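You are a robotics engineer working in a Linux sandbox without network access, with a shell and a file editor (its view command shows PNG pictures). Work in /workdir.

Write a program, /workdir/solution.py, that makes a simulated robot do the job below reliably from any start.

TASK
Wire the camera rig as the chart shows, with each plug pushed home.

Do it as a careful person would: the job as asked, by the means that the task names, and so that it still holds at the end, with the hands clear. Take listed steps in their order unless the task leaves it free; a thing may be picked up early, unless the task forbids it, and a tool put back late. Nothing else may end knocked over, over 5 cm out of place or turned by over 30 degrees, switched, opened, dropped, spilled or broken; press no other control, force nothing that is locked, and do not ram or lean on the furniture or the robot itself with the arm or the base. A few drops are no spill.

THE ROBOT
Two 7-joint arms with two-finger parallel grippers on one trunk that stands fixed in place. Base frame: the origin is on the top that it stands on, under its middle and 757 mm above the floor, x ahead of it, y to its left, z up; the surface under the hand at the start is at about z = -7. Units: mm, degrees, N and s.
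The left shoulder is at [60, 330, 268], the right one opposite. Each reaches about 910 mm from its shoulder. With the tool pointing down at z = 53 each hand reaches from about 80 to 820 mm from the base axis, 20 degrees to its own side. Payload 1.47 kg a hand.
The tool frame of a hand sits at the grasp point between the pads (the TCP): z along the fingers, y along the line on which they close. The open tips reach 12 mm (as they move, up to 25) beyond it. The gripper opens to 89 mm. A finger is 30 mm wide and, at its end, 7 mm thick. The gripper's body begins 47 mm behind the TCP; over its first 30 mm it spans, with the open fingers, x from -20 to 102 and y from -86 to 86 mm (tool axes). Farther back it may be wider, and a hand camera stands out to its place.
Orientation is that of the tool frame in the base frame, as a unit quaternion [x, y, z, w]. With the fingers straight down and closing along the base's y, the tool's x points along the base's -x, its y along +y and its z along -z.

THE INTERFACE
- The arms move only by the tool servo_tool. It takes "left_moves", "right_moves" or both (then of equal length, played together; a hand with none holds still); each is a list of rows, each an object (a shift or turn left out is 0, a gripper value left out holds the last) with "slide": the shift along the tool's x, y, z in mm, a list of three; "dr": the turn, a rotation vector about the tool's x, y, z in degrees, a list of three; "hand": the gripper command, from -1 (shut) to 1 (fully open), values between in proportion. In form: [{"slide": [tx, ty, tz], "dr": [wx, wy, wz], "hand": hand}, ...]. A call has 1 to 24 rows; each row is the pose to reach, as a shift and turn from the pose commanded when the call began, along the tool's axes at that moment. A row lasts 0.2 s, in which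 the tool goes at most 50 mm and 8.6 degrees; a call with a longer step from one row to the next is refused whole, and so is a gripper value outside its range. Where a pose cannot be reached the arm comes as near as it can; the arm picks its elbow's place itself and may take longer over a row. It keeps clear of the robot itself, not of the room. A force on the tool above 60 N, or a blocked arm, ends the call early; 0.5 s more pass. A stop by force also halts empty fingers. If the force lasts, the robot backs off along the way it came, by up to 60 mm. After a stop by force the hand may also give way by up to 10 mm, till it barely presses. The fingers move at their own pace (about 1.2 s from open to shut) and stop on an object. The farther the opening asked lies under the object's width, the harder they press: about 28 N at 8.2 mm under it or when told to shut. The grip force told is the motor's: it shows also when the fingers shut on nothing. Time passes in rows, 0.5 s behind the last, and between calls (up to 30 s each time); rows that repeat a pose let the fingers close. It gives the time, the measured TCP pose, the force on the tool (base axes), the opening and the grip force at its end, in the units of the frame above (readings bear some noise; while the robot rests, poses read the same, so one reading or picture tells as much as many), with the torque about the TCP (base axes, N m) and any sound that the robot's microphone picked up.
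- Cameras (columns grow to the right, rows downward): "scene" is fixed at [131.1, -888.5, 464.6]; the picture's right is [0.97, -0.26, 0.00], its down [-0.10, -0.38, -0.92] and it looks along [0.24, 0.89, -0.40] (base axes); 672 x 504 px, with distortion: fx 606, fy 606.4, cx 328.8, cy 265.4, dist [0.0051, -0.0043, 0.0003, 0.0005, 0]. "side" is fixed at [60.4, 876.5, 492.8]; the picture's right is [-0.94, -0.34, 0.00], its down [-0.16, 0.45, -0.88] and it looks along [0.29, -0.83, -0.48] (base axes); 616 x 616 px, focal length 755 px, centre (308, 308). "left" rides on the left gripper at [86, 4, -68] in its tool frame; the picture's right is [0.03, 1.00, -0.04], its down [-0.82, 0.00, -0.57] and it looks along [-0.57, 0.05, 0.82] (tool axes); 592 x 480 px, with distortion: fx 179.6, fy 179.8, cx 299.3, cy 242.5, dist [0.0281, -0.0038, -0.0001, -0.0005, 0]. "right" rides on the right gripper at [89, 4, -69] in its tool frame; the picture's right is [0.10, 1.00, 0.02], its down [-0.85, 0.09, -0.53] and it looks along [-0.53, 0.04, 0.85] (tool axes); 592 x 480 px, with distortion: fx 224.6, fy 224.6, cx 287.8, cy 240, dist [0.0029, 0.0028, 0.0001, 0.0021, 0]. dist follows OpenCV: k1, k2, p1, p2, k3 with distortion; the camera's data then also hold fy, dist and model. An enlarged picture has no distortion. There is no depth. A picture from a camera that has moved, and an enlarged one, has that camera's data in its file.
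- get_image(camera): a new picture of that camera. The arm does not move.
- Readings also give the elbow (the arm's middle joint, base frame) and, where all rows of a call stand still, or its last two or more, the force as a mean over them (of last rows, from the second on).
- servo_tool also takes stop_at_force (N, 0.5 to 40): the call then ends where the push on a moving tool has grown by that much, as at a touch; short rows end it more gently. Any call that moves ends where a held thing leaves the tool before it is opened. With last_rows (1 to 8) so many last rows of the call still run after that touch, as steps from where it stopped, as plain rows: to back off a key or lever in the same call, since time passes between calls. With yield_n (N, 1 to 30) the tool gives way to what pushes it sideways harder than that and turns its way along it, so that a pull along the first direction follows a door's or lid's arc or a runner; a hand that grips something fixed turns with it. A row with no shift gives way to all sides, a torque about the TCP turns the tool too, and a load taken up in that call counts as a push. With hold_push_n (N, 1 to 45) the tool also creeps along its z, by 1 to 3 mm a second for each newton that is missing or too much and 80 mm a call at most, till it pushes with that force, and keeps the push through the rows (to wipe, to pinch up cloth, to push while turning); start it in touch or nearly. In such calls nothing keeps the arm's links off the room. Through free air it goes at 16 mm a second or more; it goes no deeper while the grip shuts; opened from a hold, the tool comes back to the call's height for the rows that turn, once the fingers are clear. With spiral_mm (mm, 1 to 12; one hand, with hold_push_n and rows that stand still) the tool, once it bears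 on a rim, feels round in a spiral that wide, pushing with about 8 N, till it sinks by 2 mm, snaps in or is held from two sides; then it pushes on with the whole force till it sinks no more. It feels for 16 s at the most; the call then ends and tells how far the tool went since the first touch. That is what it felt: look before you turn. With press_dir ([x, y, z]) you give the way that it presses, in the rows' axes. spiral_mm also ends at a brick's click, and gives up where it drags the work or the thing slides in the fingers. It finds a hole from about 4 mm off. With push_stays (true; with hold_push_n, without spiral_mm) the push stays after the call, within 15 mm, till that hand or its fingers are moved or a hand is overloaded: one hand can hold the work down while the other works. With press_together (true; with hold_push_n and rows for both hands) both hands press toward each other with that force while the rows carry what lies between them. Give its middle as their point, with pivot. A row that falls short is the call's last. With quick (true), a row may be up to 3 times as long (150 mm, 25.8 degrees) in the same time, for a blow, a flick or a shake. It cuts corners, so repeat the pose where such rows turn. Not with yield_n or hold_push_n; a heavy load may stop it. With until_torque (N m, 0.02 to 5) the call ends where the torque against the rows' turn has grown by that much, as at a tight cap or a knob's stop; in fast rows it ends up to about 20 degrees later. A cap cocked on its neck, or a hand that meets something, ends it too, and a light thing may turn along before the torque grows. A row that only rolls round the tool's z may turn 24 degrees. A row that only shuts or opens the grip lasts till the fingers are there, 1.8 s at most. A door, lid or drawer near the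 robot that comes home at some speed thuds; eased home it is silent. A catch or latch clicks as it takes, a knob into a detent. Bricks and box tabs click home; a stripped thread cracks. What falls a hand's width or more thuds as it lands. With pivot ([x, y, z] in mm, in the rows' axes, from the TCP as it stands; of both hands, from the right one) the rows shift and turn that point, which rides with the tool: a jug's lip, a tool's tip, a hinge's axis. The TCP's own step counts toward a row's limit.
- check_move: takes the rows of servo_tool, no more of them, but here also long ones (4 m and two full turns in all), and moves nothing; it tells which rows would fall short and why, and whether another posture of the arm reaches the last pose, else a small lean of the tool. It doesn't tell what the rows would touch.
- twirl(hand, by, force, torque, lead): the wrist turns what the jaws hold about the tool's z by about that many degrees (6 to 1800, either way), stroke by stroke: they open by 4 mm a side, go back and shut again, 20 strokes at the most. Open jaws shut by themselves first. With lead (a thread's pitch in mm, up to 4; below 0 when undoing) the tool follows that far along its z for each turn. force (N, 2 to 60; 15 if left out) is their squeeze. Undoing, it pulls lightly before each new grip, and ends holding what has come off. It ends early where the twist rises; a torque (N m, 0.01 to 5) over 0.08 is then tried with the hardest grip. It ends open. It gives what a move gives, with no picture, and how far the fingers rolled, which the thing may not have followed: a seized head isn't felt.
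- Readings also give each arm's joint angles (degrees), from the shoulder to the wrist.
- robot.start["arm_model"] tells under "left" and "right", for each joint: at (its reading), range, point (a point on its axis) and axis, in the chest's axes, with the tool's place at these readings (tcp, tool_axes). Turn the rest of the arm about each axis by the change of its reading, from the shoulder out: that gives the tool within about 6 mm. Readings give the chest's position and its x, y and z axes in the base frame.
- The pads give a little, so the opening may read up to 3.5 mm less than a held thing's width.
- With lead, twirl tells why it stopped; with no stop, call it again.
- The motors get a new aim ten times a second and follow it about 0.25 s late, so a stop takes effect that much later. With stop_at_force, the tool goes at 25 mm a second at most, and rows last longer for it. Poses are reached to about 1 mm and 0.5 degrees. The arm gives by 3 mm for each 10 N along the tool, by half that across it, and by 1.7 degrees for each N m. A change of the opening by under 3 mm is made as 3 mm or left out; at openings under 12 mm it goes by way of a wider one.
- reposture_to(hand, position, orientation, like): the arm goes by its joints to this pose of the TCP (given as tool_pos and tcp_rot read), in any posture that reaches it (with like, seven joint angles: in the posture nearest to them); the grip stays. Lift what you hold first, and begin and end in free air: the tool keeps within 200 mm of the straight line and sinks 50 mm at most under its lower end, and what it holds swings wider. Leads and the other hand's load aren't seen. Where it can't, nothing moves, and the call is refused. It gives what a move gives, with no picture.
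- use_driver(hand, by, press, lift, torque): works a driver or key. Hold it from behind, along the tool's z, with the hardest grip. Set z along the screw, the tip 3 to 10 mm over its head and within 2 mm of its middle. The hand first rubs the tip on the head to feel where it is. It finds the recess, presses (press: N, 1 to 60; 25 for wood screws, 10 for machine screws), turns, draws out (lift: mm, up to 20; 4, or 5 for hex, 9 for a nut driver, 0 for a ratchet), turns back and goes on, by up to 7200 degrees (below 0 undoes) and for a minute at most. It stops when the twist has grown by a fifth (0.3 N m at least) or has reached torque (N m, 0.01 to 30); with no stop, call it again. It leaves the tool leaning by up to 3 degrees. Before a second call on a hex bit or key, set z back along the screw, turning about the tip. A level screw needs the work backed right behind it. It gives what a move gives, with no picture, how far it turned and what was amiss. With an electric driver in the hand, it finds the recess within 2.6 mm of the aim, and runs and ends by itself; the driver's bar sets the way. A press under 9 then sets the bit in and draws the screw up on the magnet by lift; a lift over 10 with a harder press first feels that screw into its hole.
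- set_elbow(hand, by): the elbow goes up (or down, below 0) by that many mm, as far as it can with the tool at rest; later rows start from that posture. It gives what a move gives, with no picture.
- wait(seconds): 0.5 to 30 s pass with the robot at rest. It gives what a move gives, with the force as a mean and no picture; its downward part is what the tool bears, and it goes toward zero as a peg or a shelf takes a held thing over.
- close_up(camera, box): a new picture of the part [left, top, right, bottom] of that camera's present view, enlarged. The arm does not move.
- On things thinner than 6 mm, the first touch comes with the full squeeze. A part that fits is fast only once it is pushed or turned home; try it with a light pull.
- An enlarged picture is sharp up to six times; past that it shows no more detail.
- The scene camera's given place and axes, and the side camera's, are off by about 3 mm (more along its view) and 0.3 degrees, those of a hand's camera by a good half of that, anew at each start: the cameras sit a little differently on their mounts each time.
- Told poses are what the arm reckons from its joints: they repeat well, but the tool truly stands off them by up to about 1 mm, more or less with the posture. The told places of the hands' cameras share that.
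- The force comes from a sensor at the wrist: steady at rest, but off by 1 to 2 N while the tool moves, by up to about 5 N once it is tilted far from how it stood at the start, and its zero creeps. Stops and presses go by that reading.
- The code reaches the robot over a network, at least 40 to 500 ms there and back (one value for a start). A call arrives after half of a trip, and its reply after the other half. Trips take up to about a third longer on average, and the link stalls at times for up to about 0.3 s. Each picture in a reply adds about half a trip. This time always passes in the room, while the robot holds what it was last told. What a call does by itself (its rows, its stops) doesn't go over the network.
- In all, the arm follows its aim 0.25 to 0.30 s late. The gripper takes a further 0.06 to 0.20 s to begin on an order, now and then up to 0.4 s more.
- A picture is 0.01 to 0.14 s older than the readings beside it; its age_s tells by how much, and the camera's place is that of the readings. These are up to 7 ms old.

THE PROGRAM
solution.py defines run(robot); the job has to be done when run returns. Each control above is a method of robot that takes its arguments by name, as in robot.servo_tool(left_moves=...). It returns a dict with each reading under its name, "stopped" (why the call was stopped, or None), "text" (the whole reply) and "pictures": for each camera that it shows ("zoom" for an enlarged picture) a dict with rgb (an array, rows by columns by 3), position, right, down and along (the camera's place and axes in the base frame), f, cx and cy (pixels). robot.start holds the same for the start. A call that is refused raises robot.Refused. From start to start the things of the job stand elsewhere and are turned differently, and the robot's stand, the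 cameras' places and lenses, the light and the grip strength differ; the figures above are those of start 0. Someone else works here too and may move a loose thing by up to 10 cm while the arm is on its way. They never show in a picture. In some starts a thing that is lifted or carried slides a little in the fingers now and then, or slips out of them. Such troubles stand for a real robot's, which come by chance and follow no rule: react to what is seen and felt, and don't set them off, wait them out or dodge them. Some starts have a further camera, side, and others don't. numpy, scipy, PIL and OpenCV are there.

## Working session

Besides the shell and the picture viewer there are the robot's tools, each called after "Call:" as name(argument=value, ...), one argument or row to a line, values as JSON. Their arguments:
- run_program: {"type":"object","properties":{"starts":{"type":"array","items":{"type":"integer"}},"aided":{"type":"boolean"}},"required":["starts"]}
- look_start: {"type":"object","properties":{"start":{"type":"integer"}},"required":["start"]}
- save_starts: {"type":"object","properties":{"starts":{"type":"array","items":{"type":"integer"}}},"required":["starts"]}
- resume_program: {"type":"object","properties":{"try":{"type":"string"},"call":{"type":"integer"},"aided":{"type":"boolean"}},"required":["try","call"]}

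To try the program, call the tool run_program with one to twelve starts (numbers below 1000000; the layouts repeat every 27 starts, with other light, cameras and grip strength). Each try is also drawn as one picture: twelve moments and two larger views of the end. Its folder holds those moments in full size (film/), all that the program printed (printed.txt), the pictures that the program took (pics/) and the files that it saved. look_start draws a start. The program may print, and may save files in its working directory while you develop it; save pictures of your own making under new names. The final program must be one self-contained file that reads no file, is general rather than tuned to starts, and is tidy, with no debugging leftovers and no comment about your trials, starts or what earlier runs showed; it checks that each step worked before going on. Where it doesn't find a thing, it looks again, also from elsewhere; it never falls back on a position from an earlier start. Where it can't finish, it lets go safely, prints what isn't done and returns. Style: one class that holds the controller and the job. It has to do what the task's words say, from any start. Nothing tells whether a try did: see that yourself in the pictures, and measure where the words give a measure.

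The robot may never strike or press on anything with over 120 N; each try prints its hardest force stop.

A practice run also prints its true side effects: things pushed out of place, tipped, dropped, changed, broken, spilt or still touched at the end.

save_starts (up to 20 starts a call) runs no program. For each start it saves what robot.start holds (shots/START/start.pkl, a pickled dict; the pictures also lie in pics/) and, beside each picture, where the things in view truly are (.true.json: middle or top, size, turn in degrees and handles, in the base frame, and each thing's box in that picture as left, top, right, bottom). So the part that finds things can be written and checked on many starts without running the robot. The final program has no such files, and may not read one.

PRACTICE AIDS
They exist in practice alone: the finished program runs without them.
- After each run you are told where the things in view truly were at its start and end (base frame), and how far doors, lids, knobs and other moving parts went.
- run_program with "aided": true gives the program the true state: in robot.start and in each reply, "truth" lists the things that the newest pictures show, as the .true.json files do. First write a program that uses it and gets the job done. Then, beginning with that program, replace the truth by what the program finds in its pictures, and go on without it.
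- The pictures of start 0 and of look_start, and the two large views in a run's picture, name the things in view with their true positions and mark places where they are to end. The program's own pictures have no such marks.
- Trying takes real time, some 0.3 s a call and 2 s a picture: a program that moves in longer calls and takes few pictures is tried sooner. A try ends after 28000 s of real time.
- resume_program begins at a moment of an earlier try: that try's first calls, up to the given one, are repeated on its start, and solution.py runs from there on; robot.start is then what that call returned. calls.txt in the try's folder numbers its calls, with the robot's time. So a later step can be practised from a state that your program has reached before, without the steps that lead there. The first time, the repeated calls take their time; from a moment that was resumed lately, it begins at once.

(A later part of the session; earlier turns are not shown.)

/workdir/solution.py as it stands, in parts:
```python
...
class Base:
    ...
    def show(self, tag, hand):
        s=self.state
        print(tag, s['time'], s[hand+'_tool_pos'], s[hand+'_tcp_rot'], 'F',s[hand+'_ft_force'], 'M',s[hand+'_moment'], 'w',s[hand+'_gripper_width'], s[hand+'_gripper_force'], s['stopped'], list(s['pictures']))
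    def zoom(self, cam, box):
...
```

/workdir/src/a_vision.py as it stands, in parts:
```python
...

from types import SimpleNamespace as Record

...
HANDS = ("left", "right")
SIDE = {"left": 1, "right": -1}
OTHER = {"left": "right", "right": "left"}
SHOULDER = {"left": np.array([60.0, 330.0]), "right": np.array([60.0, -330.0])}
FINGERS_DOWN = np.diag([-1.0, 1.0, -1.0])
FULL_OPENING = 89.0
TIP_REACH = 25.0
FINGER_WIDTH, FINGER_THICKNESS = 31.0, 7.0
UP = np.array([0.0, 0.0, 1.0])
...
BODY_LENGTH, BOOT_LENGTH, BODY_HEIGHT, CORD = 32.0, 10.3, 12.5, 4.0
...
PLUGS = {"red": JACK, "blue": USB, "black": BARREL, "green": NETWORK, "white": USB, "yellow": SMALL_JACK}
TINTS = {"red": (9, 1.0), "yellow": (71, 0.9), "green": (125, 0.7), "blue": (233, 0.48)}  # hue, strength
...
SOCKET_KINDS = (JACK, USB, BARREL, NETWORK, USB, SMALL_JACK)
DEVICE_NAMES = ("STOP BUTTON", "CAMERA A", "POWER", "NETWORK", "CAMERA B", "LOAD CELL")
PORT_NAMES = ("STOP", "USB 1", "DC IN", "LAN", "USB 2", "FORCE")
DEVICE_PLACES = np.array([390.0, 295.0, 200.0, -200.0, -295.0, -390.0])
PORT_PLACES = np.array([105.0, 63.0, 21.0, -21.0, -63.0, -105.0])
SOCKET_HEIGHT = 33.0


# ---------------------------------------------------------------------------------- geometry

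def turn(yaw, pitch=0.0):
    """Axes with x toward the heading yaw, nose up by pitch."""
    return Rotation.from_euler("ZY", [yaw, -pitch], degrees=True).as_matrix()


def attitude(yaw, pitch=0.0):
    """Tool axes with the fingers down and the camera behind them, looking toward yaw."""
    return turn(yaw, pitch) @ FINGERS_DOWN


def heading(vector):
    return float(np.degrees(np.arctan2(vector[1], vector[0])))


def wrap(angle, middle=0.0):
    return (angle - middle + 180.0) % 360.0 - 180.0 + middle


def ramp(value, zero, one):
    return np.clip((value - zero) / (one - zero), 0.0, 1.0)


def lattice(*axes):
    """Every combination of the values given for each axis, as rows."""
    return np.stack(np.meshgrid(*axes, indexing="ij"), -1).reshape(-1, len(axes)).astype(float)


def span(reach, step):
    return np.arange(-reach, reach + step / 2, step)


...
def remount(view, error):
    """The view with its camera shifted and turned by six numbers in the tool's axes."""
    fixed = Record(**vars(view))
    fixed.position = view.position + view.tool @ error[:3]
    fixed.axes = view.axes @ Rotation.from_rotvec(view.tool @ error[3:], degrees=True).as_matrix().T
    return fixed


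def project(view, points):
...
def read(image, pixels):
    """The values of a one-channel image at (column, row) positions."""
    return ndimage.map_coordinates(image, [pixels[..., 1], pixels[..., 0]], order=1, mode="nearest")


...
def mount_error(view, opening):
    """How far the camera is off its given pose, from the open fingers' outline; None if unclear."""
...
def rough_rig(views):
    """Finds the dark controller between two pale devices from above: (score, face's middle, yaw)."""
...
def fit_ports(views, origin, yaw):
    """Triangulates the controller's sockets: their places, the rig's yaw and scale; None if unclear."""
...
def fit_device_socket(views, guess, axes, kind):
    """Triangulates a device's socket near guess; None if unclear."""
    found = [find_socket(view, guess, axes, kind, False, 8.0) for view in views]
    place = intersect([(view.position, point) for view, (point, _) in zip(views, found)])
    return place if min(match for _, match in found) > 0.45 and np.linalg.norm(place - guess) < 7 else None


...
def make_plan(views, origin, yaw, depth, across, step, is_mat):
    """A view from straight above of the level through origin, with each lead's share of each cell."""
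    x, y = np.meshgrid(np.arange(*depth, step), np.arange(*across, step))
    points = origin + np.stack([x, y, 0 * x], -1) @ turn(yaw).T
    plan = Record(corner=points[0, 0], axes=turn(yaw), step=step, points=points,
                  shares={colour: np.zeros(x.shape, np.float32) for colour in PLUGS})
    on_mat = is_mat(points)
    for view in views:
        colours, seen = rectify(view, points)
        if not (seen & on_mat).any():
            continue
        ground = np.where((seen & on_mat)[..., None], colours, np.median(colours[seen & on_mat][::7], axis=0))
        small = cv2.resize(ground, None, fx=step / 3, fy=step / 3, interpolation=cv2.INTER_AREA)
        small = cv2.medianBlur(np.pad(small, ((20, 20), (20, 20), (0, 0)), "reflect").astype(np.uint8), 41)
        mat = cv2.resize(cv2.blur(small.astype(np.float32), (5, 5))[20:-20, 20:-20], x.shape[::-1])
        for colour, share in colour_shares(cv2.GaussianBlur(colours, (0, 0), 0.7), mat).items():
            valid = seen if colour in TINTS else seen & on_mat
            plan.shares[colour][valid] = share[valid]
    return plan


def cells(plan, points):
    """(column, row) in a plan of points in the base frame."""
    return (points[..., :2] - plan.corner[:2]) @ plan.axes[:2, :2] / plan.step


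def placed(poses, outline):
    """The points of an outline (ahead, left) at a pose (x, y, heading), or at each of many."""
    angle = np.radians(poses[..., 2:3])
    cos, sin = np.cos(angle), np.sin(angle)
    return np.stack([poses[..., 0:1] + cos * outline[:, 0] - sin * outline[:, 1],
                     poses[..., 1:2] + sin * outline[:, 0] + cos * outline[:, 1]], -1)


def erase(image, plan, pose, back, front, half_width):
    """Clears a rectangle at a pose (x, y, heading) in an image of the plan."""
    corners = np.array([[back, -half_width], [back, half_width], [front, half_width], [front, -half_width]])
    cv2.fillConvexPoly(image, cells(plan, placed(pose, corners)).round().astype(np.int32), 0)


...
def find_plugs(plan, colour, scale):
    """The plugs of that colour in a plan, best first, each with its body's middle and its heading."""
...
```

View /workdir/tmp/a.png

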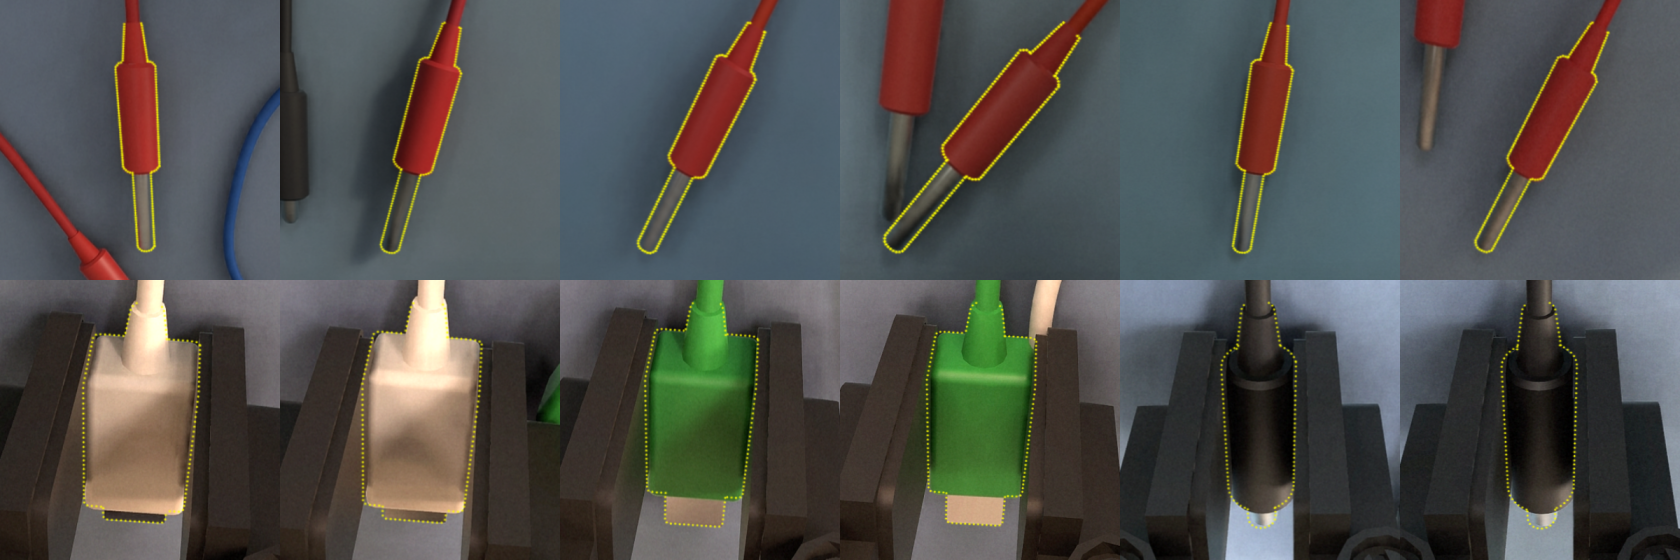

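```bash
cd /workdir && df -h . | tail -1 && python - <<'E'
s=open('src/a_vision.py').read()
s=s.replace('''        if not (seen & on_mat).any():
            continue
        ground = np.where((seen & on_mat)[..., None], colours, np.median(colours[seen & on_mat][::7], axis=0))
        small = cv2.resize(ground, None''','''        seen &= on_mat
        if not seen.any():
            continue
        colours[~seen] = np.median(colours[seen][::7], axis=0)
        small = cv2.resize(colours, None''')
s=s.replace('''            valid = seen if colour in TINTS else seen & on_mat
            plan.shares[colour][valid] = share[valid]
''','''            plan.shares[colour][seen] = share[seen]
''')
s=s.replace('''SOCKET_HEIGHT = 33.0
''','''SOCKET_HEIGHT = 33.0

# The way of working. A hand's pose is (x, y, z, yaw, pitch), with a yaw that counts whole turns.
REACH = (200.0, 690.0)  # from the shoulder, with the fingers straight down
TWIST = (-35.0, 385.0)  # of the hand, outward from the line from the shoulder
GRIP_BACK = 5.0  # of the fingers' middle behind the body's middle
GRIP_HEIGHT, CARRY_HEIGHT, HOVER_HEIGHT = 26.0, 80.0, 150.0  # of the TCP over the mat
TOUCH_FORCE, SNAG_FORCE, PUSH_FORCE = 4.0, 7.0, 45.0
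''')
open('src/a_vision.py','w').write(s)
E
cat > src/b_plan.py <<'E'


def trace_cord(plan, plug):
    """Poses (x, y, heading toward the plug) every 5 mm along a plug's cord, as far as it shows."""
    share = cv2.GaussianBlur(plan.shares[plug.colour], (0, 0), 1.0 / plan.step)
    bends, ahead = span(24, 3.0), lattice(-np.arange(2.5, 21, 2.5), [0])
    path, lost = [np.r_[placed(flat_pose(plug), lattice([-BODY_LENGTH / 2 - BOOT_LENGTH], [0]))[0], plug.yaw]], 0
    while len(path) < 34 and lost < 4:
        trials = path[-1] + lattice([0], [0], bends)
        support = read(share, cells(plan, placed(trials, ahead))) @ np.linspace(0.2, 0.05, len(ahead))
        best = (support - 0.002 * np.abs(bends)).argmax()
        lost = lost + 1 if support[best] < 0.2 else 0
        path.append(np.r_[placed(trials[best], ahead)[1], trials[best, 2]])
    return np.array(path[:len(path) - lost])


# ----------------------------------------------------------------------------------- planning

def flat_pose(plug):
    return np.r_[plug.middle[:2], plug.yaw]


def shifted(pose, ahead=0.0, left=0.0, up=0.0):
    return pose + np.r_[turn(pose[3]) @ [ahead, left, up], 0, 0]


def at_height(pose, z):
    return np.r_[pose[:2], z, pose[3:]]


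def stretch(hand, pose):
    return float(np.linalg.norm(pose[:2] - SHOULDER[hand]))


def strain(hand, pose):
    """0 for a pose that the arm takes with ease, growing to 1 at the limits of its reach and twist."""
    twist = SIDE[hand] * (pose[3] - heading(pose[:2] - SHOULDER[hand]))
    radius = stretch(hand, pose) - 2.5 * pose[4]
    return max(0.0, 1 - min((twist - TWIST[0]) / 25, (TWIST[1] - twist) / 25,
                            (radius - REACH[0]) / 25, (REACH[1] - radius) / 120))


def wound(pose, like):
    """The pose with so many whole turns added that its yaw comes nearest to like."""
    return np.r_[pose[:3], wrap(pose[3], like), pose[4]]


def holds(pose):
    """Each hand that can take a pose, with the pose as that hand's wrist would be wound."""
    ways = [(hand, wound(pose, SIDE[hand] * like)) for hand in HANDS for like in (0, 360)]
    return [(hand, way) for hand, way in ways if strain(hand, way) <= 1]


def waypoints(hand, start, goal, pace):
    """Poses from start to goal, a row apart, on a line that bends round the shoulder."""
    way = goal - start
    count = int(max(np.linalg.norm(way[:3]) / pace, np.linalg.norm(way[3:]) / 7.5)) + 1
    poses = start + np.outer(np.arange(1, count + 1) / count, way)
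    least = min(stretch(hand, start), stretch(hand, goal), REACH[0] + 30)
    for pose in poses:
        pose[:2] = SHOULDER[hand] + (pose[:2] - SHOULDER[hand]) * max(1, least / stretch(hand, pose))
    return list(poses)


def hand_outline(pose, opening):
    """Points on the underside of the fingers, the gripper and its camera at a pose."""
    half = opening / 2
    levels = [(-16, 16, half + 7, 0), (-16, 16, half + 12, 15), (-16, 16, half + 20, 30), (-16, 16, 48, 45),
              (-16, 16, 64, 60), (-22, 22, 52, 72), (-38, 38, 52, 105), (0, 62, 18, 98), (-112, 0, 22, 88)]
    points = np.concatenate([lattice(np.linspace(back, front, 5), np.linspace(-side, side, 7), [height - TIP_REACH])
                             for back, front, side, height in levels])
    return pose[:3] + points @ turn(*pose[3:]).T


def clutter(plan, plug):
    """An image of the plan that is 1 on all leads, but for the plug itself."""
    image, kind = np.max(list(plan.shares.values()), axis=0), PLUGS[plug.colour]
    end = BODY_LENGTH / 2 + 3
    erase(image, plan, flat_pose(plug), -end, end, kind.width / 2 + 1.0)
    erase(image, plan, flat_pose(plug), 0, end + kind.pin, kind.hole[0] / 2 + 1.0)
    erase(image, plan, flat_pose(plug), -end - BOOT_LENGTH, 0, 4.5)
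    return image


def covered(image, plan, poses, back, front, sides):
    """The area that is set in an image of the plan, within a rectangle at each of the poses."""
    points = lattice(np.arange(back, front + 0.1, 1.5), np.arange(min(sides), max(sides) + 0.1, 1.0))
    return 1.5 * read(image, cells(plan, placed(poses, points))).sum(-1)


def landings(image, plan, grip, width):
    """Ways to put the open fingers down and slide them to a grip, as (cost, pose, opening), best first."""
    ways, reach = [], FINGER_WIDTH / 2 + 2
    for ahead, *gaps in lattice(np.arange(-55, 46, 5), [2.0, 4.5], [2.0, 4.5]):
        pose = shifted(grip, ahead)
        under = sum(covered(image, plan, pose[[0, 1, 3]], -reach, reach,
                            side * (width / 2 + gap + np.array([-1, FINGER_THICKNESS + 1])))
                    for side, gap in zip((1, -1), gaps))
        cost = under + 0.3 * abs(ahead) + 4 * (ahead != 0) + 2 * (9 - sum(gaps))
        ways.append((cost, shifted(pose, left=(gaps[0] - gaps[1]) / 2), width + sum(gaps)))
    return sorted(ways, key=lambda way: way[0])


def hanging_loop(ends, ahead):
    """About where a lead comes to lie that is plugged in at both ends."""
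    sag = 290 - 0.48 * np.linalg.norm(ends[0] - ends[1])
    t = np.linspace(0, 1, 60)[:, None]
    return ends[0] + (ends[1] - ends[0]) * t * t * (3 - 2 * t) - ahead * (42 + 3 * sag * t * (1 - t))


def lead_order(loops, plugs):
    """The order of the leads in which the plugged ones cover the loose plugs least."""
    def cover(first, later):
        return sum(ramp(np.linalg.norm(loops[first][:, :2] - plug.middle[:2], axis=1).min(), 55, 15)
                   for plug in plugs[later])

    costs = {pair: cover(*pair) for pair in permutations(loops, 2)}
    return min(permutations(loops), key=lambda order: sum(costs[pair] for pair in combinations(order, 2)))
E
sed -i 's/^from types import/from itertools import combinations, permutations\nfrom types import/' src/a_vision.py
cat > src/c_job.py <<'E'


# ------------------------------------------------------------------------------------ the job

class RigWirer:
    """Drives the robot and does the job."""

    def __init__(self, robot):
        self.robot = robot
        self.reading = robot.start
        self.first_views = {hand: make_view(robot.start["pictures"][hand], *self.tool(hand)) for hand in HANDS}
        self.mounts = {hand: np.zeros(6) for hand in HANDS}
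        self.origin, self.yaw, self.scale = np.zeros(3), 0.0, 1.0
        self.sockets = []
        self.snapped = False
        self.phantoms = []

    # Readings and motion.

    def tool(self, hand):
        return (np.array(self.reading[f"{hand}_tool_pos"], float),
                Rotation.from_quat(self.reading[f"{hand}_tcp_rot"]).as_matrix())

    def pose(self, hand):
        tcp, tool = self.tool(hand)
        wrist = heading(tcp[:2] - SHOULDER[hand]) + SIDE[hand] * (self.reading[f"{hand}_joint angles"][6] + 180)
        return np.r_[tcp, wrap(heading(-tool[:, 0]), wrist), np.degrees(np.arcsin(-tool[2, 0]))]

    def opening(self, hand):
        return self.reading[f"{hand}_gripper_width"]

    def servo(self, hand, rows, **options):
        self.reading = self.robot.servo_tool(**{f"{hand}_moves": rows}, **options)
        self.snapped |= "heard: snap" in self.reading["text"]

    def rows(self, hand, poses):
        tcp, tool = self.tool(hand)
        return [{"slide": ((pose[:3] - tcp) @ tool).tolist(),
                 "dr": Rotation.from_matrix(tool.T @ attitude(*pose[3:])).as_rotvec(degrees=True).tolist()}
                for pose in poses]

    def move(self, hand, *goals, pace=38.0, **options):
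        """Goes through the goals and tells whether the hand got to the last one."""
        path = [self.pose(hand)]
        for goal in goals:
            path += waypoints(hand, path[-1], goal, pace)
        for first in range(1, len(path), 22):
            self.servo(hand, self.rows(hand, path[first:first + 22]), **options)
            off = self.pose(hand) - path[first:first + 22][-1]
            if self.reading["stopped"] or np.linalg.norm(off[:3]) > 4 or np.linalg.norm(off[3:]) > 1.0:
                return not self.reading["stopped"] and np.abs(self.pose(hand) - path[-1]).max() < 3
        return True

    def can_reach(self, hand, *poses):
        return "fall short" not in self.robot.check_move(**{f"{hand}_moves": self.rows(hand, poses)})["text"]

    def set_fingers(self, hand, opening):
        self.servo(hand, [{"hand": float(np.clip(2 * opening / FULL_OPENING - 1, -1, 1))}])

    def travel(self, hand, goal):
        """Takes an empty hand over everything on the table to a pose."""
        start, high = self.pose(hand), self.origin[2] + HOVER_HEIGHT
        over = [at_height(pose, high) for pose in (start, goal) if pose[2] < high - 5]
        return self.move(hand, *over, goal)

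    def park(self, hand):
        aside = np.array([280.0, SIDE[hand] * 590.0, 280.0, SIDE[hand] * 60.0, 0.0])
        if np.linalg.norm(self.pose(hand)[:3] - aside[:3]) > 20:
            self.travel(hand, aside)

    def bring(self, hand, goal):
        self.park(OTHER[hand])
        return self.travel(hand, goal)

    # Looking.

    def picture(self, hand, points=None):
        """A view from a hand's camera, enlarged on the points if any are given."""
        tcp, tool = self.tool(hand)
        if points is None:
            picture = self.robot.get_image(camera=hand)["pictures"][hand]
        else:
            first = self.first_views[hand]
            pixels = project(first, first.tcp + (points - tcp) @ tool @ first.tool.T)
            size = np.array(first.rgb.shape[1::-1]) - 1
            low = np.clip(pixels.min(0), 0, size - 30)
            box = np.r_[low, np.clip(pixels.max(0), low + 30, size)].round().astype(int).tolist()
            picture = self.robot.close_up(camera=hand, box=box)["pictures"]["zoom"]
        return remount(make_view(picture, tcp, tool), self.mounts[hand])

    def from_rig(self, points):
        return self.origin + np.asarray(points, float) @ turn(self.yaw).T

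    def in_rig(self, points):
        return (points - self.origin) @ turn(self.yaw)

    def rig_pose(self, depth, across, height, pitch=0.0):
        return np.r_[self.from_rig([depth, across, height]), self.yaw, pitch]

    def is_mat(self, points):
        """Which points lie on the free mat between the rig and the robot's feet."""
        x, beside_foot = points[..., 0], np.abs(np.abs(points[..., 1]) - SHOULDER["left"][1]) > 90
        return (self.in_rig(points)[..., 0] < -4) & ((x > 150) | beside_foot & (x > 40))

    def find_rig(self):
        """Finds the rig roughly, from high above."""
        for ahead, aside, height in ((440, 180, 350), (390, 150, 400), (480, 230, 380)):
            for hand in sorted(HANDS, key=lambda hand: SIDE[hand] * self.pose(hand)[1]):
                self.move(hand, np.array([ahead, SIDE[hand] * aside, height, 0.0, 10.0]))
            score, origin, yaw = rough_rig([self.picture(hand) for hand in HANDS])
            if score > 0.7:
                self.origin, self.yaw = origin, yaw
                return True
        return False

    def calibrate(self, hand):
        """Finds how the hand's camera sits, from its open fingers against the mat."""
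        for depth, across in ((-160, 240), (-130, 330), (-200, 170)):
            self.move(hand, self.rig_pose(depth, SIDE[hand] * across, 200, -20))
            tcp, tool = self.tool(hand)
            view = self.picture(hand, tcp + lattice([-17, 17], [-56, 56], [-20, 16]) @ tool.T)
            error = mount_error(view, self.opening(hand))
            if error is not None:
                self.mounts[hand] = error
                return

    def face_views(self, hand, stands, across, back):
        """Views of a stretch of the rig's face from two places in front of it."""
        views = []
        for stand in stands:
            self.move(hand, self.rig_pose(-70 - back, SIDE[hand] * stand, 95 + back, 20))
            views.append(self.picture(hand, self.from_rig(lattice([0], SIDE[hand] * np.array(across), [5, 60]))))
        return views

    def measure_side(self, hand):
        """Measures the controller's sockets and those of the devices on this hand's side."""
        self.park(OTHER[hand])
        for back in (0, 15, 30):
            ports = fit_ports(self.face_views(hand, (-45, 65), (-130, 130), back), self.origin, self.yaw)
            if ports:
                break
        else:
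            return
        self.origin, self.yaw, self.scale = ports.places.mean(0) - SOCKET_HEIGHT * UP, ports.yaw, ports.scale
        devices = {row: None for row, place in enumerate(DEVICE_PLACES) if SIDE[hand] * place > 0}
        for back in (0, 15, 30):
            missing = [row for row, place in devices.items() if place is None]
            views = self.face_views(hand, (240 - back, 350), (170, 420), back) if missing else []
            for row in missing:
                guess = self.from_rig([0, DEVICE_PLACES[row], SOCKET_HEIGHT])
                devices[row] = fit_device_socket(views, guess, turn(self.yaw) * self.scale, SOCKET_KINDS[row])
        for row, place in devices.items():
            if place is not None:
                self.sockets += [Record(name=names[row], colour=list(PLUGS)[row], place=where, filled=False)
                                 for names, where in ((DEVICE_NAMES, place), (PORT_NAMES, ports.places[row]))]

    def overview(self, hand, aside=150.0, depth=-140.0):
        """A plan of the mat on this hand's side."""
        middle = self.in_rig(np.array([self.from_rig([depth, 0, 0])[0], 0, 0]))[1]
        self.bring(hand, self.rig_pose(depth, middle + SIDE[hand] * aside, 380, -14))
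        edges = middle + SIDE[hand] * np.array([[-170, 230], [190, 600]])
        views = [self.picture(hand, self.from_rig(lattice([-340, 0], across, [0]))) for across in edges]
        return make_plan(views, self.origin + BODY_HEIGHT / 2 * UP, self.yaw, (-440, 0),
                         (edges.min(), edges.max()), 0.8, self.is_mat)

    def loose_plugs(self, plan, colour):
        """A lead's loose plugs in a plan, each with the run of its cord."""
        ends = [socket for socket in self.sockets if socket.colour == colour]
        shunned = [socket.place for socket in ends if socket.filled]
        shunned += [plug.middle for plug in self.phantoms if plug.colour == colour]
        plugs = [plug for plug in find_plugs(plan, colour, self.scale)
                 if all(np.linalg.norm((plug.middle - place)[:2]) > 22 for place in shunned)]
        for plug in plugs:
            plug.cord, plug.plan = trace_cord(plan, plug), plan
        return plugs[:sum(not socket.filled for socket in ends)]

    def search(self, sockets):
        """Looks from one place after another till a lead's loose plugs are found."""
        colour, plugs = sockets[0].colour, []
        near = "left" if self.in_rig(sockets[0].place)[1] > 0 else "right"
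        for aside, depth in ((150, -140), (40, -220), (380, -100)):
            for hand in (near, OTHER[near]):
                for plug in self.loose_plugs(self.overview(hand, aside, depth), colour):
                    plugs = [old for old in plugs if np.linalg.norm(old.middle - plug.middle) > 9] + [plug]
                plugs = sorted(plugs, key=lambda plug: -plug.score)[:len(sockets)]
                if len(plugs) == len(sockets) and plugs[-1].score > 0.95:
                    return plugs
            if plugs:
                break
        return plugs

    def close_look(self, hand, plug):
        """A plan of what lies under the hand, with the plug placed exactly; None if it isn't there."""
        pose = self.pose(hand)
        below = np.r_[pose[:2], plug.middle[2]]
        view = self.picture(hand, below + lattice([-75, 65], [-50, 50], [0]) @ turn(pose[3]).T)
        plan = make_plan([view], below, pose[3], (-90, 80), (-80, 80), 0.5, self.is_mat)
        guesses = [other for other in find_plugs(plan, plug.colour, self.scale)
                   if np.linalg.norm(other.middle - plug.middle) < 25]
        for guess in sorted(guesses, key=lambda other: np.linalg.norm(other.middle - plug.middle))[:1] + [plug]:
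            fit = fit_plug(view, PLUGS[plug.colour], self.scale, guess.middle, turn(guess.yaw),
                           lattice(span(9, 1), span(3, 1), [0], [0], [0], span(6, 2)), np.array([5, 3, 1, 2, 2, 5]))
            if fit.seen > 0.35:
                return Record(colour=plug.colour, middle=np.r_[fit.middle[:2], plug.middle[2]],
                              yaw=heading(fit.axes[:, 0]), plan=plan)
        return None

    def look_in_hand(self, hand, kind):
        """How the plug sits in the fingers: its tip in the hand's axes and its pitch; None if badly."""
        tcp, tool = self.tool(hand)
        axes = tool @ FINGERS_DOWN
        middle = tcp + axes @ [GRIP_BACK, 0, BODY_HEIGHT / 2 - GRIP_HEIGHT]
        view = self.picture(hand, middle + lattice([-40, 60], [-15, 15], [0]) @ axes.T)
        fit = fit_plug(view, kind, self.scale, middle, axes, lattice(span(12, 1), [0], span(4, 2), [0], span(24, 3), [0]),
                       np.array([4, 0.5, 1.5, 2, 6, 1]))
        tip = (fit.middle + fit.axes[:, 0] * (BODY_LENGTH / 2 + kind.pin) * self.scale - tcp) @ axes
        return Record(tip=tip, pitch=-fit.change[4], slid=fit.change[0]) if fit.seen > 0.2 else None

    def gap(self, hand, socket):
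        """How far the plug stands out of its socket, as seen from above; None if there is none."""
        axes, kind = turn(self.yaw), PLUGS[socket.colour]
        middle = socket.place - axes[:, 0] * BODY_LENGTH / 2 * self.scale
        view = self.picture(hand, middle + lattice([-60, 20], [-30, 30], [0]) @ axes.T)
        fit = fit_plug(view, kind, self.scale, middle, axes, lattice(np.arange(-kind.pin, 4), span(2, 1), *[[0]] * 4),
                       np.array([10, 2, 0.3, 2, 1, 2]))
        return -fit.change[0] if fit.seen > 0.25 else None

    # Choosing how to take a plug.

    def seat_pose(self, socket):
        """The hand's pose with a well held plug home in the socket."""
        pose = np.r_[socket.place, self.yaw, 0]
        return shifted(pose, -GRIP_BACK - BODY_LENGTH / 2 * self.scale, up=GRIP_HEIGHT - BODY_HEIGHT / 2)

    def grip_pose(self, flat, pitch=0.0):
        """The hand's pose for a plug that lies at (x, y, heading); a pitched hand uses its fingers' corners."""
        pose = np.r_[flat[:2], self.origin[2] + GRIP_HEIGHT, flat[2], pitch]
        if not pitch:
            return shifted(pose, -GRIP_BACK)
        corner = turn(0, pitch) @ [FINGER_WIDTH / 2, 0, -TIP_REACH]
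        return shifted(pose, GRIP_BACK - corner[0], up=-TIP_REACH - corner[2])

    def clears_rig(self, pose, opening):
        """Whether the hand can come straight down to a pose, past the rig and the seated plugs."""
        depth, across, height = self.in_rig(hand_outline(pose, opening)).T
        hit = (depth > -5) & (height < 88) | (depth > 15) & (np.abs(across) > 250) & (height < 118)
        for socket in self.sockets:
            if socket.filled:
                hit |= (depth > -47) & (np.abs(across - self.in_rig(socket.place)[1]) < 13) & (height < 43)
        return not hit.any()

    def ways_to_take(self, plug, socket, shun_body):
        """Ways to take a plug, best first: by its body if it can be, else by its cord."""
        grips = [(0, self.grip_pose(flat_pose(plug)), False), (4, self.grip_pose(flat_pose(plug), -20), False)]
        image = clutter(plug.plan, plug)
        for k in range(4, len(plug.cord), 3):
            crowd = sum(covered(image, plug.plan, plug.cord[k], -18, 18, (5 * side, 18 * side)) for side in (-1, 1))
            pose = np.r_[plug.cord[k, :2], self.origin[2] + TIP_REACH, plug.cord[k, 2], 0]
            grips.append((7 - 10 * shun_body + 0.1 * k + crowd / 40, pose, True))
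        ways = []
        for cost, grip, by_cord in grips:
            for hand, pose in holds(grip) if self.clears_rig(grip, PLUGS[plug.colour].width + 4) else []:
                seat = wound(self.seat_pose(socket), pose[3])
                direct = not by_cord and not pose[4] and strain(hand, seat) <= 1
                ways.append(Record(hand=hand, grip=pose, by_cord=by_cord, direct=direct,
                                   cost=cost + strain(hand, pose) + abs(pose[3]) / 900
                                   + stretch(hand, pose) / 1000 + (strain(hand, seat) if direct else 2.5)))
        return sorted(ways, key=lambda way: way.cost)

    def free_place(self, way, plug, socket):
        """A pose in which the hand can lay the plug down in the clear, for a grip that reaches the socket."""
        spots = self.from_rig(lattice(np.arange(-260, -70, 25), np.arange(-450, 451, 25), [0]))
        poses = np.concatenate([np.c_[spots[:, :2], np.full(len(spots), self.yaw + off)] for off in (0, -30, 30)])
        moved = np.linalg.norm(poses[:, :2] - plug.middle[:2], axis=1)
        costs = covered(clutter(plug.plan, plug), plug.plan, poses, -35, 30, (-28, 28))
        costs += np.abs(moved - 70) + 0.3 * np.linalg.norm(poses[:, :2] - socket.place[:2], axis=1)
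        costs += np.abs(poses[:, 2] - self.yaw)
        behind = min(np.linalg.norm(way.grip[:2] - plug.middle[:2]), 70) if way.by_cord else 0
        for flat in poses[np.argsort(costs)]:
            pose = wound(shifted(self.grip_pose(flat, way.grip[4]), -behind), way.grip[3])
            onward = [max(strain(hand, grip), strain(hand, wound(self.seat_pose(socket), grip[3])) - 0.5)
                      for hand, grip in holds(self.grip_pose(flat))]
            if strain(way.hand, pose) < 0.8 and min(onward, default=1) < 0.5 and self.clears_rig(pose, 30):
                return pose
        return way.grip

    # Handling a plug.

    def fetch(self, plug, socket, shun_body):
        """Grips a plug or its cord in the best way that works, and gives that way; None if it missed."""
        for way in self.ways_to_take(plug, socket, shun_body)[:6]:
            hand, width = way.hand, CORD + 4 if way.by_cord else PLUGS[plug.colour].width * self.scale
            if not self.bring(hand, at_height(way.grip, self.origin[2] + HOVER_HEIGHT)):
                continue
            exact = plug if way.by_cord else self.close_look(hand, plug)
            if exact is None:
                self.phantoms.append(plug)
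                return None
            if not way.by_cord:
                way.grip = wound(self.grip_pose(flat_pose(exact), way.grip[4]), way.grip[3])
            options = landings(clutter(exact.plan, exact), exact.plan, way.grip, width)
            landing = next((option for option in options if self.clears_rig(*option[1:])), None)
            if landing and self.can_reach(hand, shifted(landing[1], up=60), landing[1], way.grip):
                return way if self.grip(way, *landing[1:], width) else None
        return None

    def grip(self, way, landing, opening, width):
        """Puts the open fingers down, slides them along the lead to the grip and shuts them."""
        hand = way.hand
        self.set_fingers(hand, opening)
        self.move(hand, shifted(landing, up=70), shifted(landing, up=22))
        self.move(hand, landing, pace=2.5, stop_at_force=TOUCH_FORCE)
        goal = at_height(way.grip, max(way.grip[2], self.pose(hand)[2]))
        if goal[2] - way.grip[2] < 4.5:
            ahead = (way.grip - landing)[:3] @ turn(landing[3])[:, 0]
            if abs(ahead) > 1:
                self.move(hand, at_height(shifted(landing, ahead), goal[2]), pace=5.0, stop_at_force=SNAG_FORCE)
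            self.set_fingers(hand, 0)
            if (1.0 < self.opening(hand) < CORD + 2) if way.by_cord else abs(self.opening(hand) - width) < 1.6:
                return True
        self.let_go(hand)
        return False

    def let_go(self, hand):
        self.set_fingers(hand, max(self.opening(hand), BODY_HEIGHT) + 7)
        pose = self.pose(hand)
        self.move(hand, shifted(pose, up=20), pace=5.0, stop_at_force=2 * SNAG_FORCE)
        self.move(hand, at_height(pose, self.origin[2] + HOVER_HEIGHT))

    def carry(self, hand, goal):
        """Takes what the hand holds over the other leads to a pose; stops if the lead is caught."""
        start, high = self.pose(hand), self.origin[2] + CARRY_HEIGHT
        clear = start - np.r_[turn(self.yaw)[:, 0], 0, 0] * max(0, self.in_rig(start[:3])[0] + 75)
        arrived = self.move(hand, at_height(clear, high), at_height(goal, high), goal, pace=20.0,
                            stop_at_force=SNAG_FORCE)
        return arrived and self.opening(hand) > 1.0

    def lay_down(self, hand):
        """Lowers what the hand holds to the mat, away from the rig, and lets go."""
        pose = self.pose(hand)
        if self.opening(hand) > 1.0:
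            pose -= np.r_[turn(self.yaw)[:, 0], 0, 0] * max(0, self.in_rig(pose[:3])[0] + 85)
            low = self.grip_pose(pose[[0, 1, 3]], -abs(pose[4]))[2] + 1.5
            self.move(hand, pose, at_height(pose, low), pace=4.0, stop_at_force=SNAG_FORCE)
        self.let_go(hand)

    def insert(self, hand, socket):
        """Brings the held plug to the socket, feels it in and pushes till it snaps."""
        kind, seat = PLUGS[socket.colour], wound(self.seat_pose(socket), self.pose(hand)[3])
        stages = [shifted(seat, -kind.pin - back) for back in (55, 45, 35, 25, 15)]
        stage = next((pose for pose in stages if stretch(hand, pose) > REACH[0]), stages[-1])
        if not self.carry(hand, stage):
            return False
        self.snapped = False
        for _ in range(3):
            held = self.look_in_hand(hand, kind)
            if held is None or abs(held.pitch) > 15 or not -4 < held.slid < 14:
                return False
            pitch = -held.pitch if abs(held.pitch) > 6 else 0.0
            mouth = np.r_[socket.place - turn(seat[3], pitch) @ held.tip, seat[3], pitch]
            self.move(hand, shifted(mouth, -6), pace=10.0, stop_at_force=SNAG_FORCE)
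            self.move(hand, shifted(mouth, -4), shifted(mouth, 1), pace=1.0, stop_at_force=TOUCH_FORCE)
            inward = turn(self.yaw)[:, 0] @ self.tool(hand)[1]
            self.servo(hand, [{}] * 3, hold_push_n=PUSH_FORCE, spiral_mm=4, press_dir=inward.tolist())
            if self.snapped:
                return True
            self.move(hand, shifted(self.pose(hand), -kind.pin - 5), stage, pace=5.0)
        return False

    def plug_in(self, plug, socket, shun_body):
        """One go at bringing a loose plug home, or else to a place from which that can be done."""
        way = self.fetch(plug, socket, shun_body)
        if way is None:
            return
        if not way.direct:
            self.carry(way.hand, shifted(self.free_place(way, plug, socket), up=10))
        elif self.insert(way.hand, socket):
            self.let_go(way.hand)
            socket.filled = self.gap(way.hand, socket) is not None
            return
        self.lay_down(way.hand)

    # The job.

    def wire(self, colour):
        """Brings both plugs of a lead home, in a few goes each."""
        self.phantoms, goes = [], 0
        while goes < 4:
            sockets = [socket for socket in self.sockets if socket.colour == colour and not socket.filled]
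            plugs = self.search(sockets) if sockets else []
            if not plugs:
                return
            run = min(len(plug.cord) for plug in plugs) - 1
            plugs.sort(key=lambda plug: self.in_rig(np.r_[plug.cord[run, :2], 0])[1])
            sockets.sort(key=lambda socket: self.in_rig(socket.place)[1])
            pairs = zip(plugs * len(sockets), sockets)
            plug, socket = min(pairs, key=lambda pair: np.linalg.norm(pair[0].middle - pair[1].place))
            self.plug_in(plug, socket, goes == 2)
            goes = 0 if socket.filled else goes + 1

    def choose_order(self):
        plans = [self.overview(hand) for hand in HANDS[::-1]]
        loops, plugs = {}, {}
        for device, port in zip(self.sockets[::2], self.sockets[1::2]):
            loops[device.colour] = hanging_loop((device.place, port.place), turn(self.yaw)[:, 0])
            plugs[device.colour] = max((self.loose_plugs(plan, device.colour) for plan in plans), key=len)
        return lead_order(loops, plugs)

    def run(self):
        if self.find_rig():
            for hand in HANDS:
                self.calibrate(hand)
            for hand in HANDS:
                self.measure_side(hand)
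            for colour in self.choose_order():
                self.wire(colour)
        for hand in HANDS:
            self.park(hand)
        print("Not plugged in:", [(socket.colour, socket.name) for socket in self.sockets if not socket.filled])


def run(robot):
    RigWirer(robot).run()
E
cat > src/z_debug.py <<'E'


# ===== development layer =====
import pickle as _pk, time as _time, traceback as _tb
np.set_printoptions(precision=1, suppress=True, linewidth=250)
_D = dict(call=0, ev=[], t=0.0, truth=None, job=None, log=None)

def _log(*a):
    if _D['log'] is None: _D['log'] = open('log.txt', 'w')
    print(f"[{_D['call']} {_D['t']:.0f}]", *a, file=_D['log'], flush=True)

def _fmt(x):
    if isinstance(x, Record):
        return '{' + ' '.join(f'{k}={_fmt(v)}' for k, v in vars(x).items() if k not in ('plan', 'cord', 'axes', 'rgb', 'shares', 'points', 'view')) + '}'
    if isinstance(x, (list, tuple)): return '[' + ', '.join(_fmt(v) for v in x) + ']'
    if isinstance(x, (float, np.floating)): return f'{x:.2f}'
    return ' '.join(str(x).split())

class _Spy:
    def __init__(s, robot): s._r = robot; s.start = robot.start; s.Refused = robot.Refused
    def __getattr__(s, name):
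        def call(**kw):
            _D['call'] += 1
            try: r = getattr(s._r, name)(**kw)
            except Exception as e:
                _log('REFUSED', name, e); raise
            if r.get('time') is not None: _D['t'] = r['time']
            for p in r.get('pictures', {}).values(): p['call'] = _D['call']
            if r.get('pictures'): _D['truth'] = r.get('truth')
            if name == 'check_move' and 'short' in r['text']: _log('   check', r['text'][:300].replace('\n', ' '))
            if name in ('servo_tool', 'reposture_to', 'wait'):
                h = kw.get('hand') or ('left' if 'left_moves' in kw else 'right')
                extra = [l[:110] for l in r['text'].split('\n') if not l.startswith(('left_', 'right_', 'chest', 'time'))]
                _log('   .', h[0], len(kw.get(h + '_moves', [])), {k: v for k, v in kw.items() if k in ('stop_at_force', 'hold_push_n', 'spiral_mm')} or '',
                     r[h + '_tool_pos'], 'F', r[h + '_ft_force'], 'w', r[h + '_gripper_width'], r[h + '_gripper_force'], 'J', [round(a) for a in r[h + '_joint angles']], *extra)
            return r
        return call

def _lite(v): return Record(**{k: x for k, x in vars(v).items() if k != 'rgb'})
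_make_view, _make_plan, _fit_plug, _landings = make_view, make_plan, fit_plug, landings
def make_view(p, *a):
    v = _make_view(p, *a); v.call = p.get('call', 0); return v
def _rig():
    j = _D['job']; return Record(origin=j.origin, yaw=j.yaw, scale=j.scale, sockets=[Record(**vars(s)) for s in j.sockets])
def make_plan(views, *a):
    _D['ev'].append(dict(tag='plan', call=_D['call'], views=[_lite(v) for v in views], args=a[:-1], rig=_rig(), truth=_D['truth'], where=_D['where'][-1])); return _make_plan(views, *a)
def fit_plug(view, kind, scale, middle, axes, trials, doubt):
    f = _fit_plug(view, kind, scale, middle, axes, trials, doubt); tr = None
    T = [t for t in _D['truth'] or [] if 'plug' in t['name']]
    c = f.middle + f.axes[:, 0] * scale * (kind.pin - 10.3) / 2
    T = [t for t in T if np.linalg.norm(t['centre'] - c) < 11]
    if T:
        t = min(T, key=lambda t: np.linalg.norm(t['centre'] - c))
        tr = np.r_[(t['centre'] - middle) @ axes - [scale * (kind.pin - 10.3) / 2, 0, 0], t.get('tilt', 90) - 90, wrap(t.get('yaw', 0) + 90 - heading(axes[:, 0]))]
    _log('  fit', _D['where'][-1], f.change, f'{f.seen:.2f}', 'true', tr)
    _D['ev'].append(dict(tag='fit', call=_D['call'], view=_lite(view), kind=kind, scale=scale, middle=middle, axes=axes, fit=f, true=tr, where=_D['where'][-1], colour=_D.get('colour')))
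    return f
def landings(image, plan, grip, width):
    w = _landings(image, plan, grip, width)
    _log('  landing', round(w[0][0]), (w[0][1] - grip)[:3] @ turn(grip[3]), round(w[0][2] - width, 1))
    _D['ev'].append(dict(tag='landing', call=_D['call'], way=w[0], grip=grip)); return w
_D['where'] = ['']
def _wrap(name, show_args, show_result):
    fn = getattr(RigWirer, name, None)
    if fn is None: return
    def method(self, *a, **k):
        if name == 'wire': _D['colour'] = a[0]
        if show_args: _log('>', name, _fmt(a))
        _D['where'].append(name); r = fn(self, *a, **k); _D['where'].pop()
        if show_result: _log('<', name, _fmt(r))
        if name == 'plug_in': _pk.dump(_D['ev'], open('ev.pkl', 'wb'))
        return r
    setattr(RigWirer, name, method)
for _n in ('overview',): _wrap(_n, 0, 0)
for _n in ('wire', 'plug_in', 'lay_down', 'press_home'): _wrap(_n, 1, 0)
for _n in ('search', 'close_look', 'look_in_hand', 'gap', 'fetch', 'grip', 'carry', 'insert', 'choose_order', 'free_place', 'read_chart', 'push'): _wrap(_n, 0, 1)

def run(robot):
    t = _time.time(); c = _time.process_time(); job = _D['job'] = RigWirer(_Spy(robot))
    try: job.run()
    except Exception: print(_tb.format_exc()[-700:]); _log(_tb.format_exc())
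    _log('END', _fmt(_rig()), job.mounts, 'real', round(_time.time() - t), 'cpu', round(_time.process_time() - c))
    _pk.dump(_D['ev'], open('ev.pkl', 'wb'))
E
cat > build.sh <<'E'
#!/bin/sh
cd /workdir
if [ "$1" = final ]; then cat src/a_*.py src/b_*.py src/c_*.py > solution.py; else cat src/a_*.py src/b_*.py src/c_*.py src/z_debug.py > solution.py; fi
python -c "import ast;ast.parse(open('solution.py').read())" && (python -m pyflakes solution.py 2>/dev/null; wc -l solution.py)
E
chmod +x build.sh; ./build.sh; python -c "import solution"; head -c 600 runs/005_start0/calls.txt; cat runs/006_start0/calls.txt | cut -c1-100 | head -8
```

```text
/dev/vda        252G  1.9G   80G   3% /
1084 solution.py
1 2.1 s servo_tool
2 2.2 s get_image
3 2.4 s get_image
4 5.4 s servo_tool
5 5.5 s close_up
6 5.7 s close_up
7 9.0 s servo_tool
8 9.1 s close_up
9 11.3 s servo_tool
10 11.4 s close_up
11 15.3 s servo_tool
12 15.4 s close_up
13 17.6 s servo_tool
14 17.7 s close_up
15 20.3 s servo_tool
16 22.1 s servo_tool
17 25.2 s servo_tool
18 26.3 s servo_tool
19 26.4 s get_image
20 28.0 s servo_tool
21 28.9 s servo_tool
22 31.0 s servo_tool
23 32.9 s servo_tool
24 33.0 s close_up
25 33.9 s servo_tool
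26 35.0 s servo_tool
27 35.9 s servo_tool
28 36.8 s servo_tool
29 36.9 s close_up
30 37.8 s servo_tool
31 38.1 2.3 s servo_tool
2 2.4 s check_move
3 2.5 s check_move
4 2.6 s check_move
5 2.7 s check_move
6 2.8 s check_move
7 2.9 s check_move
8 3.0 s check_move
```

Call:
run_program(
  starts=[0,1,2,3],
  aided=true,
)

```text
start 0: the program ran to its end; ended at 638 s after 339 calls; force stops 0; side effects: none; picture: runs/007_start0/film.png
truly, at the start (base frame, mm): red lead middle [125.0, 148.0, -4.0]; red plug middle [198.0, 219.0, -1.0], turned -83.0 degrees; red plug middle [258.0, 219.0, -1.0], turned -51.0 degrees; blue lead middle [234.0, 322.0, -4.0]; blue plug middle [257.0, 426.0, -1.0], turned -43.0 degrees; blue plug middle [336.0, 420.0, -1.0], turned -27.0 degrees; black lead middle [189.0, -8.0, -4.0]; black plug middle [287.0, 84.0, -1.0], turned -42.0 degrees; black plug middle [287.0, 33.0, -1.0], turned -40.0 degrees; green lead middle [191.0, -141.0, -3.0]; green plug middle [278.0, -211.0, -1.0], turned -89.0 degrees; green plug middle [341.0, -85.0, -1.0], turned -79.0 degrees; white lead middle [240.0, -98.0, -4.0]; white plug middle [368.0, -113.0, -1.0], turned -77.0 degrees; white plug middle [348.0, -27.0, -1.0], turned -77.0 degrees; yellow lead middle [266.0, -339.0, -4.0]
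truly, at the end (base frame, mm): red lead middle [300.0, 277.0, 9.0]; red plug middle [394.0, 429.0, 26.0], turned -85.0 degrees; red plug middle [417.0, 145.0, 26.0], turned -86.0 degrees; blue lead middle [269.0, 295.0, 9.0]; blue plug middle [390.0, 334.0, 24.0], turned -86.0 degrees; blue plug middle [345.0, 300.0, 9.0], turned -132.0 degrees; black lead middle [291.0, 145.0, 9.0]; black plug middle [399.0, 239.0, 26.0], turned -85.0 degrees; black plug middle [413.0, 61.0, 26.0], turned -86.0 degrees; green lead middle [310.0, -82.0, 8.0]; green plug middle [432.0, -159.0, 26.0], turned -86.0 degrees; green plug middle [418.0, 19.0, 26.0], turned -85.0 degrees; white lead middle [320.0, -146.0, 10.0]; white plug middle [437.0, -254.0, 27.0], turned -87.0 degrees; white plug middle [420.0, -23.0, 26.0], turned -83.0 degrees; yellow lead middle [338.0, -214.0, 12.0]
Not plugged in: [('blue', 'USB 1')]

start 1: the program ran to its end; ended at 983 s after 418 calls; force stops 1, the hardest at 76 N; side effects: rig yellow lead b was dropped, not set down; picture: runs/007_start1/film.png
truly, at the start (base frame, mm): red lead middle [284.0, 178.0, 2.0]; red plug middle [421.0, 158.0, 6.0], turned -116.0 degrees; red plug middle [382.0, 79.0, 6.0], turned -115.0 degrees; blue lead middle [299.0, 252.0, 4.0]; blue plug middle [332.0, 400.0, 6.0], turned -21.0 degrees; blue plug middle [409.0, 292.0, 6.0], turned -29.0 degrees; black lead middle [289.0, 98.0, 3.0]; black plug middle [412.0, 118.0, 6.0], turned -103.0 degrees; black plug middle [404.0, 28.0, 6.0], turned -102.0 degrees; green lead middle [226.0, -207.0, 3.0]; green plug middle [338.0, -259.0, 6.0], turned -89.0 degrees; green plug middle [357.0, -144.0, 6.0], turned -74.0 degrees; white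 lead middle [268.0, -7.0, 2.0]; white plug middle [350.0, -102.0, 6.0], turned -110.0 degrees; white plug middle [384.0, -44.0, 6.0], turned -140.0 degrees; yellow lead middle [232.0, -228.0, 2.0]
truly, at the end (base frame, mm): red lead middle [401.0, 250.0, 18.0]; red plug middle [528.0, 377.0, 33.0], turned -98.0 degrees; red plug middle [488.0, 98.0, 33.0], turned -98.0 degrees; blue lead middle [392.0, 184.0, 31.0]; blue plug middle [471.0, 56.0, 34.0], turned -98.0 degrees; blue plug middle [503.0, 284.0, 33.0], turned -96.0 degrees; black lead middle [363.0, 118.0, 15.0]; black plug middle [490.0, 190.0, 33.0], turned -98.0 degrees; black plug middle [465.0, 14.0, 33.0], turned -99.0 degrees; green lead middle [331.0, -107.0, 13.0]; green plug middle [435.0, -205.0, 33.0], turned -100.0 degrees; green plug middle [461.0, -29.0, 33.0], turned -97.0 degrees; white lead middle [328.0, -169.0, 18.0]; white plug middle [420.0, -299.0, 33.0], turned -98.0 degrees; white plug middle [452.0, -72.0, 33.0], turned -97.0 degrees; yellow lead middle [294.0, -278.0, 11.0]
Not plugged in: [('yellow', 'FORCE')]

start 2: the program ran to its end; ended at 986 s after 441 calls; force stops 0; side effects: none; picture: runs/007_start2/film.png
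truly, at the start (base frame, mm): red lead middle [282.0, 318.0, -4.0]; red plug middle [404.0, 258.0, -1.0], turned -133.0 degrees; red plug middle [346.0, 196.0, -1.0], turned -136.0 degrees; blue lead middle [255.0, 386.0, -4.0]; blue plug middle [370.0, 432.0, -1.0], turned -84.0 degrees; blue plug middle [380.0, 347.0, 0.0], turned -92.0 degrees; black lead middle [322.0, 161.0, -5.0]; black plug middle [479.0, 135.0, -1.0], turned -99.0 degrees; black plug middle [349.0, 57.0, -1.0], turned -142.0 degrees; green lead middle [222.0, -126.0, -2.0]; green plug middle [310.0, -243.0, -1.0], turned -129.0 degrees; green plug middle [324.0, -157.0, -1.0], turned -139.0 degrees; white lead middle [251.0, -57.0, -4.0]; white plug middle [357.0, -88.0, -1.0], turned -78.0 degrees; white plug middle [383.0, -11.0, -1.0], turned -88.0 degrees; yellow lead middle [129.0, -105.0, -1.0]
truly, at the end (base frame, mm): red lead middle [432.0, 251.0, 12.0]; red plug middle [558.0, 388.0, 25.0], turned -102.0 degrees; red plug middle [494.0, 107.0, 25.0], turned -103.0 degrees; blue lead middle [430.0, 210.0, 13.0]; blue plug middle [478.0, 70.0, 24.0], turned -107.0 degrees; blue plug middle [528.0, 297.0, 25.0], turned -100.0 degrees; black lead middle [440.0, 166.0, 21.0]; black plug middle [470.0, 30.0, 25.0], turned -106.0 degrees; black plug middle [508.0, 204.0, 25.0], turned 78.0 degrees; green lead middle [382.0, -79.0, 24.0]; green plug middle [424.0, -186.0, 24.0], turned -104.0 degrees; green plug middle [462.0, -10.0, 25.0], turned -104.0 degrees; white lead middle [376.0, -72.0, 14.0]; white plug middle [357.0, -168.0, 4.0], turned -47.0 degrees; white plug middle [451.0, -49.0, 24.0], turned -105.0 degrees; yellow lead middle [323.0, -202.0, 13.0]
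Not plugged in: [('white', 'CAMERA B')]

start 3: the program ran to its end; ended at 730 s after 357 calls; force stops 0; side effects: none; picture: runs/007_start3/film.png
truly, at the start (base frame, mm): red lead middle [327.0, 187.0, 3.0]; red plug middle [430.0, 104.0, 6.0], turned -146.0 degrees; red plug middle [411.0, 93.0, 6.0], turned -116.0 degrees; blue lead middle [313.0, 295.0, 2.0]; blue plug middle [385.0, 409.0, 5.0], turned -48.0 degrees; blue plug middle [427.0, 334.0, 5.0], turned -48.0 degrees; black lead middle [279.0, 39.0, 3.0]; black plug middle [396.0, -11.0, 6.0], turned -137.0 degrees; black plug middle [353.0, -56.0, 6.0], turned -118.0 degrees; green lead middle [170.0, -119.0, 3.0]; green plug middle [273.0, -221.0, 5.0], turned -133.0 degrees; green plug middle [263.0, -137.0, 5.0], turned -163.0 degrees; white lead middle [198.0, 0.0, 2.0]; white plug middle [312.0, -70.0, 5.0], turned -104.0 degrees; white plug middle [321.0, 25.0, 5.0], turned -95.0 degrees; yellow lead middle [143.0, -202.0, 4.0]
truly, at the end (base frame, mm): red lead middle [401.0, 261.0, 14.0]; red plug middle [539.0, 380.0, 32.0], turned -104.0 degrees; red plug middle [469.0, 103.0, 32.0], turned -104.0 degrees; blue lead middle [390.0, 202.0, 24.0]; blue plug middle [505.0, 290.0, 32.0], turned -104.0 degrees; blue plug middle [449.0, 65.0, 32.0], turned 75.0 degrees; black lead middle [351.0, 139.0, 15.0]; black plug middle [483.0, 198.0, 33.0], turned -104.0 degrees; black plug middle [439.0, 24.0, 32.0], turned -104.0 degrees; green lead middle [295.0, -99.0, 15.0]; green plug middle [386.0, -190.0, 32.0], turned -104.0 degrees; green plug middle [430.0, -16.0, 32.0], turned -104.0 degrees; white lead middle [292.0, -129.0, 16.0]; white plug middle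 [361.0, -281.0, 32.0], turned -105.0 degrees; white plug middle [418.0, -56.0, 32.0], turned -104.0 degrees; yellow lead middle [283.0, -205.0, 17.0]
Not plugged in: []
```

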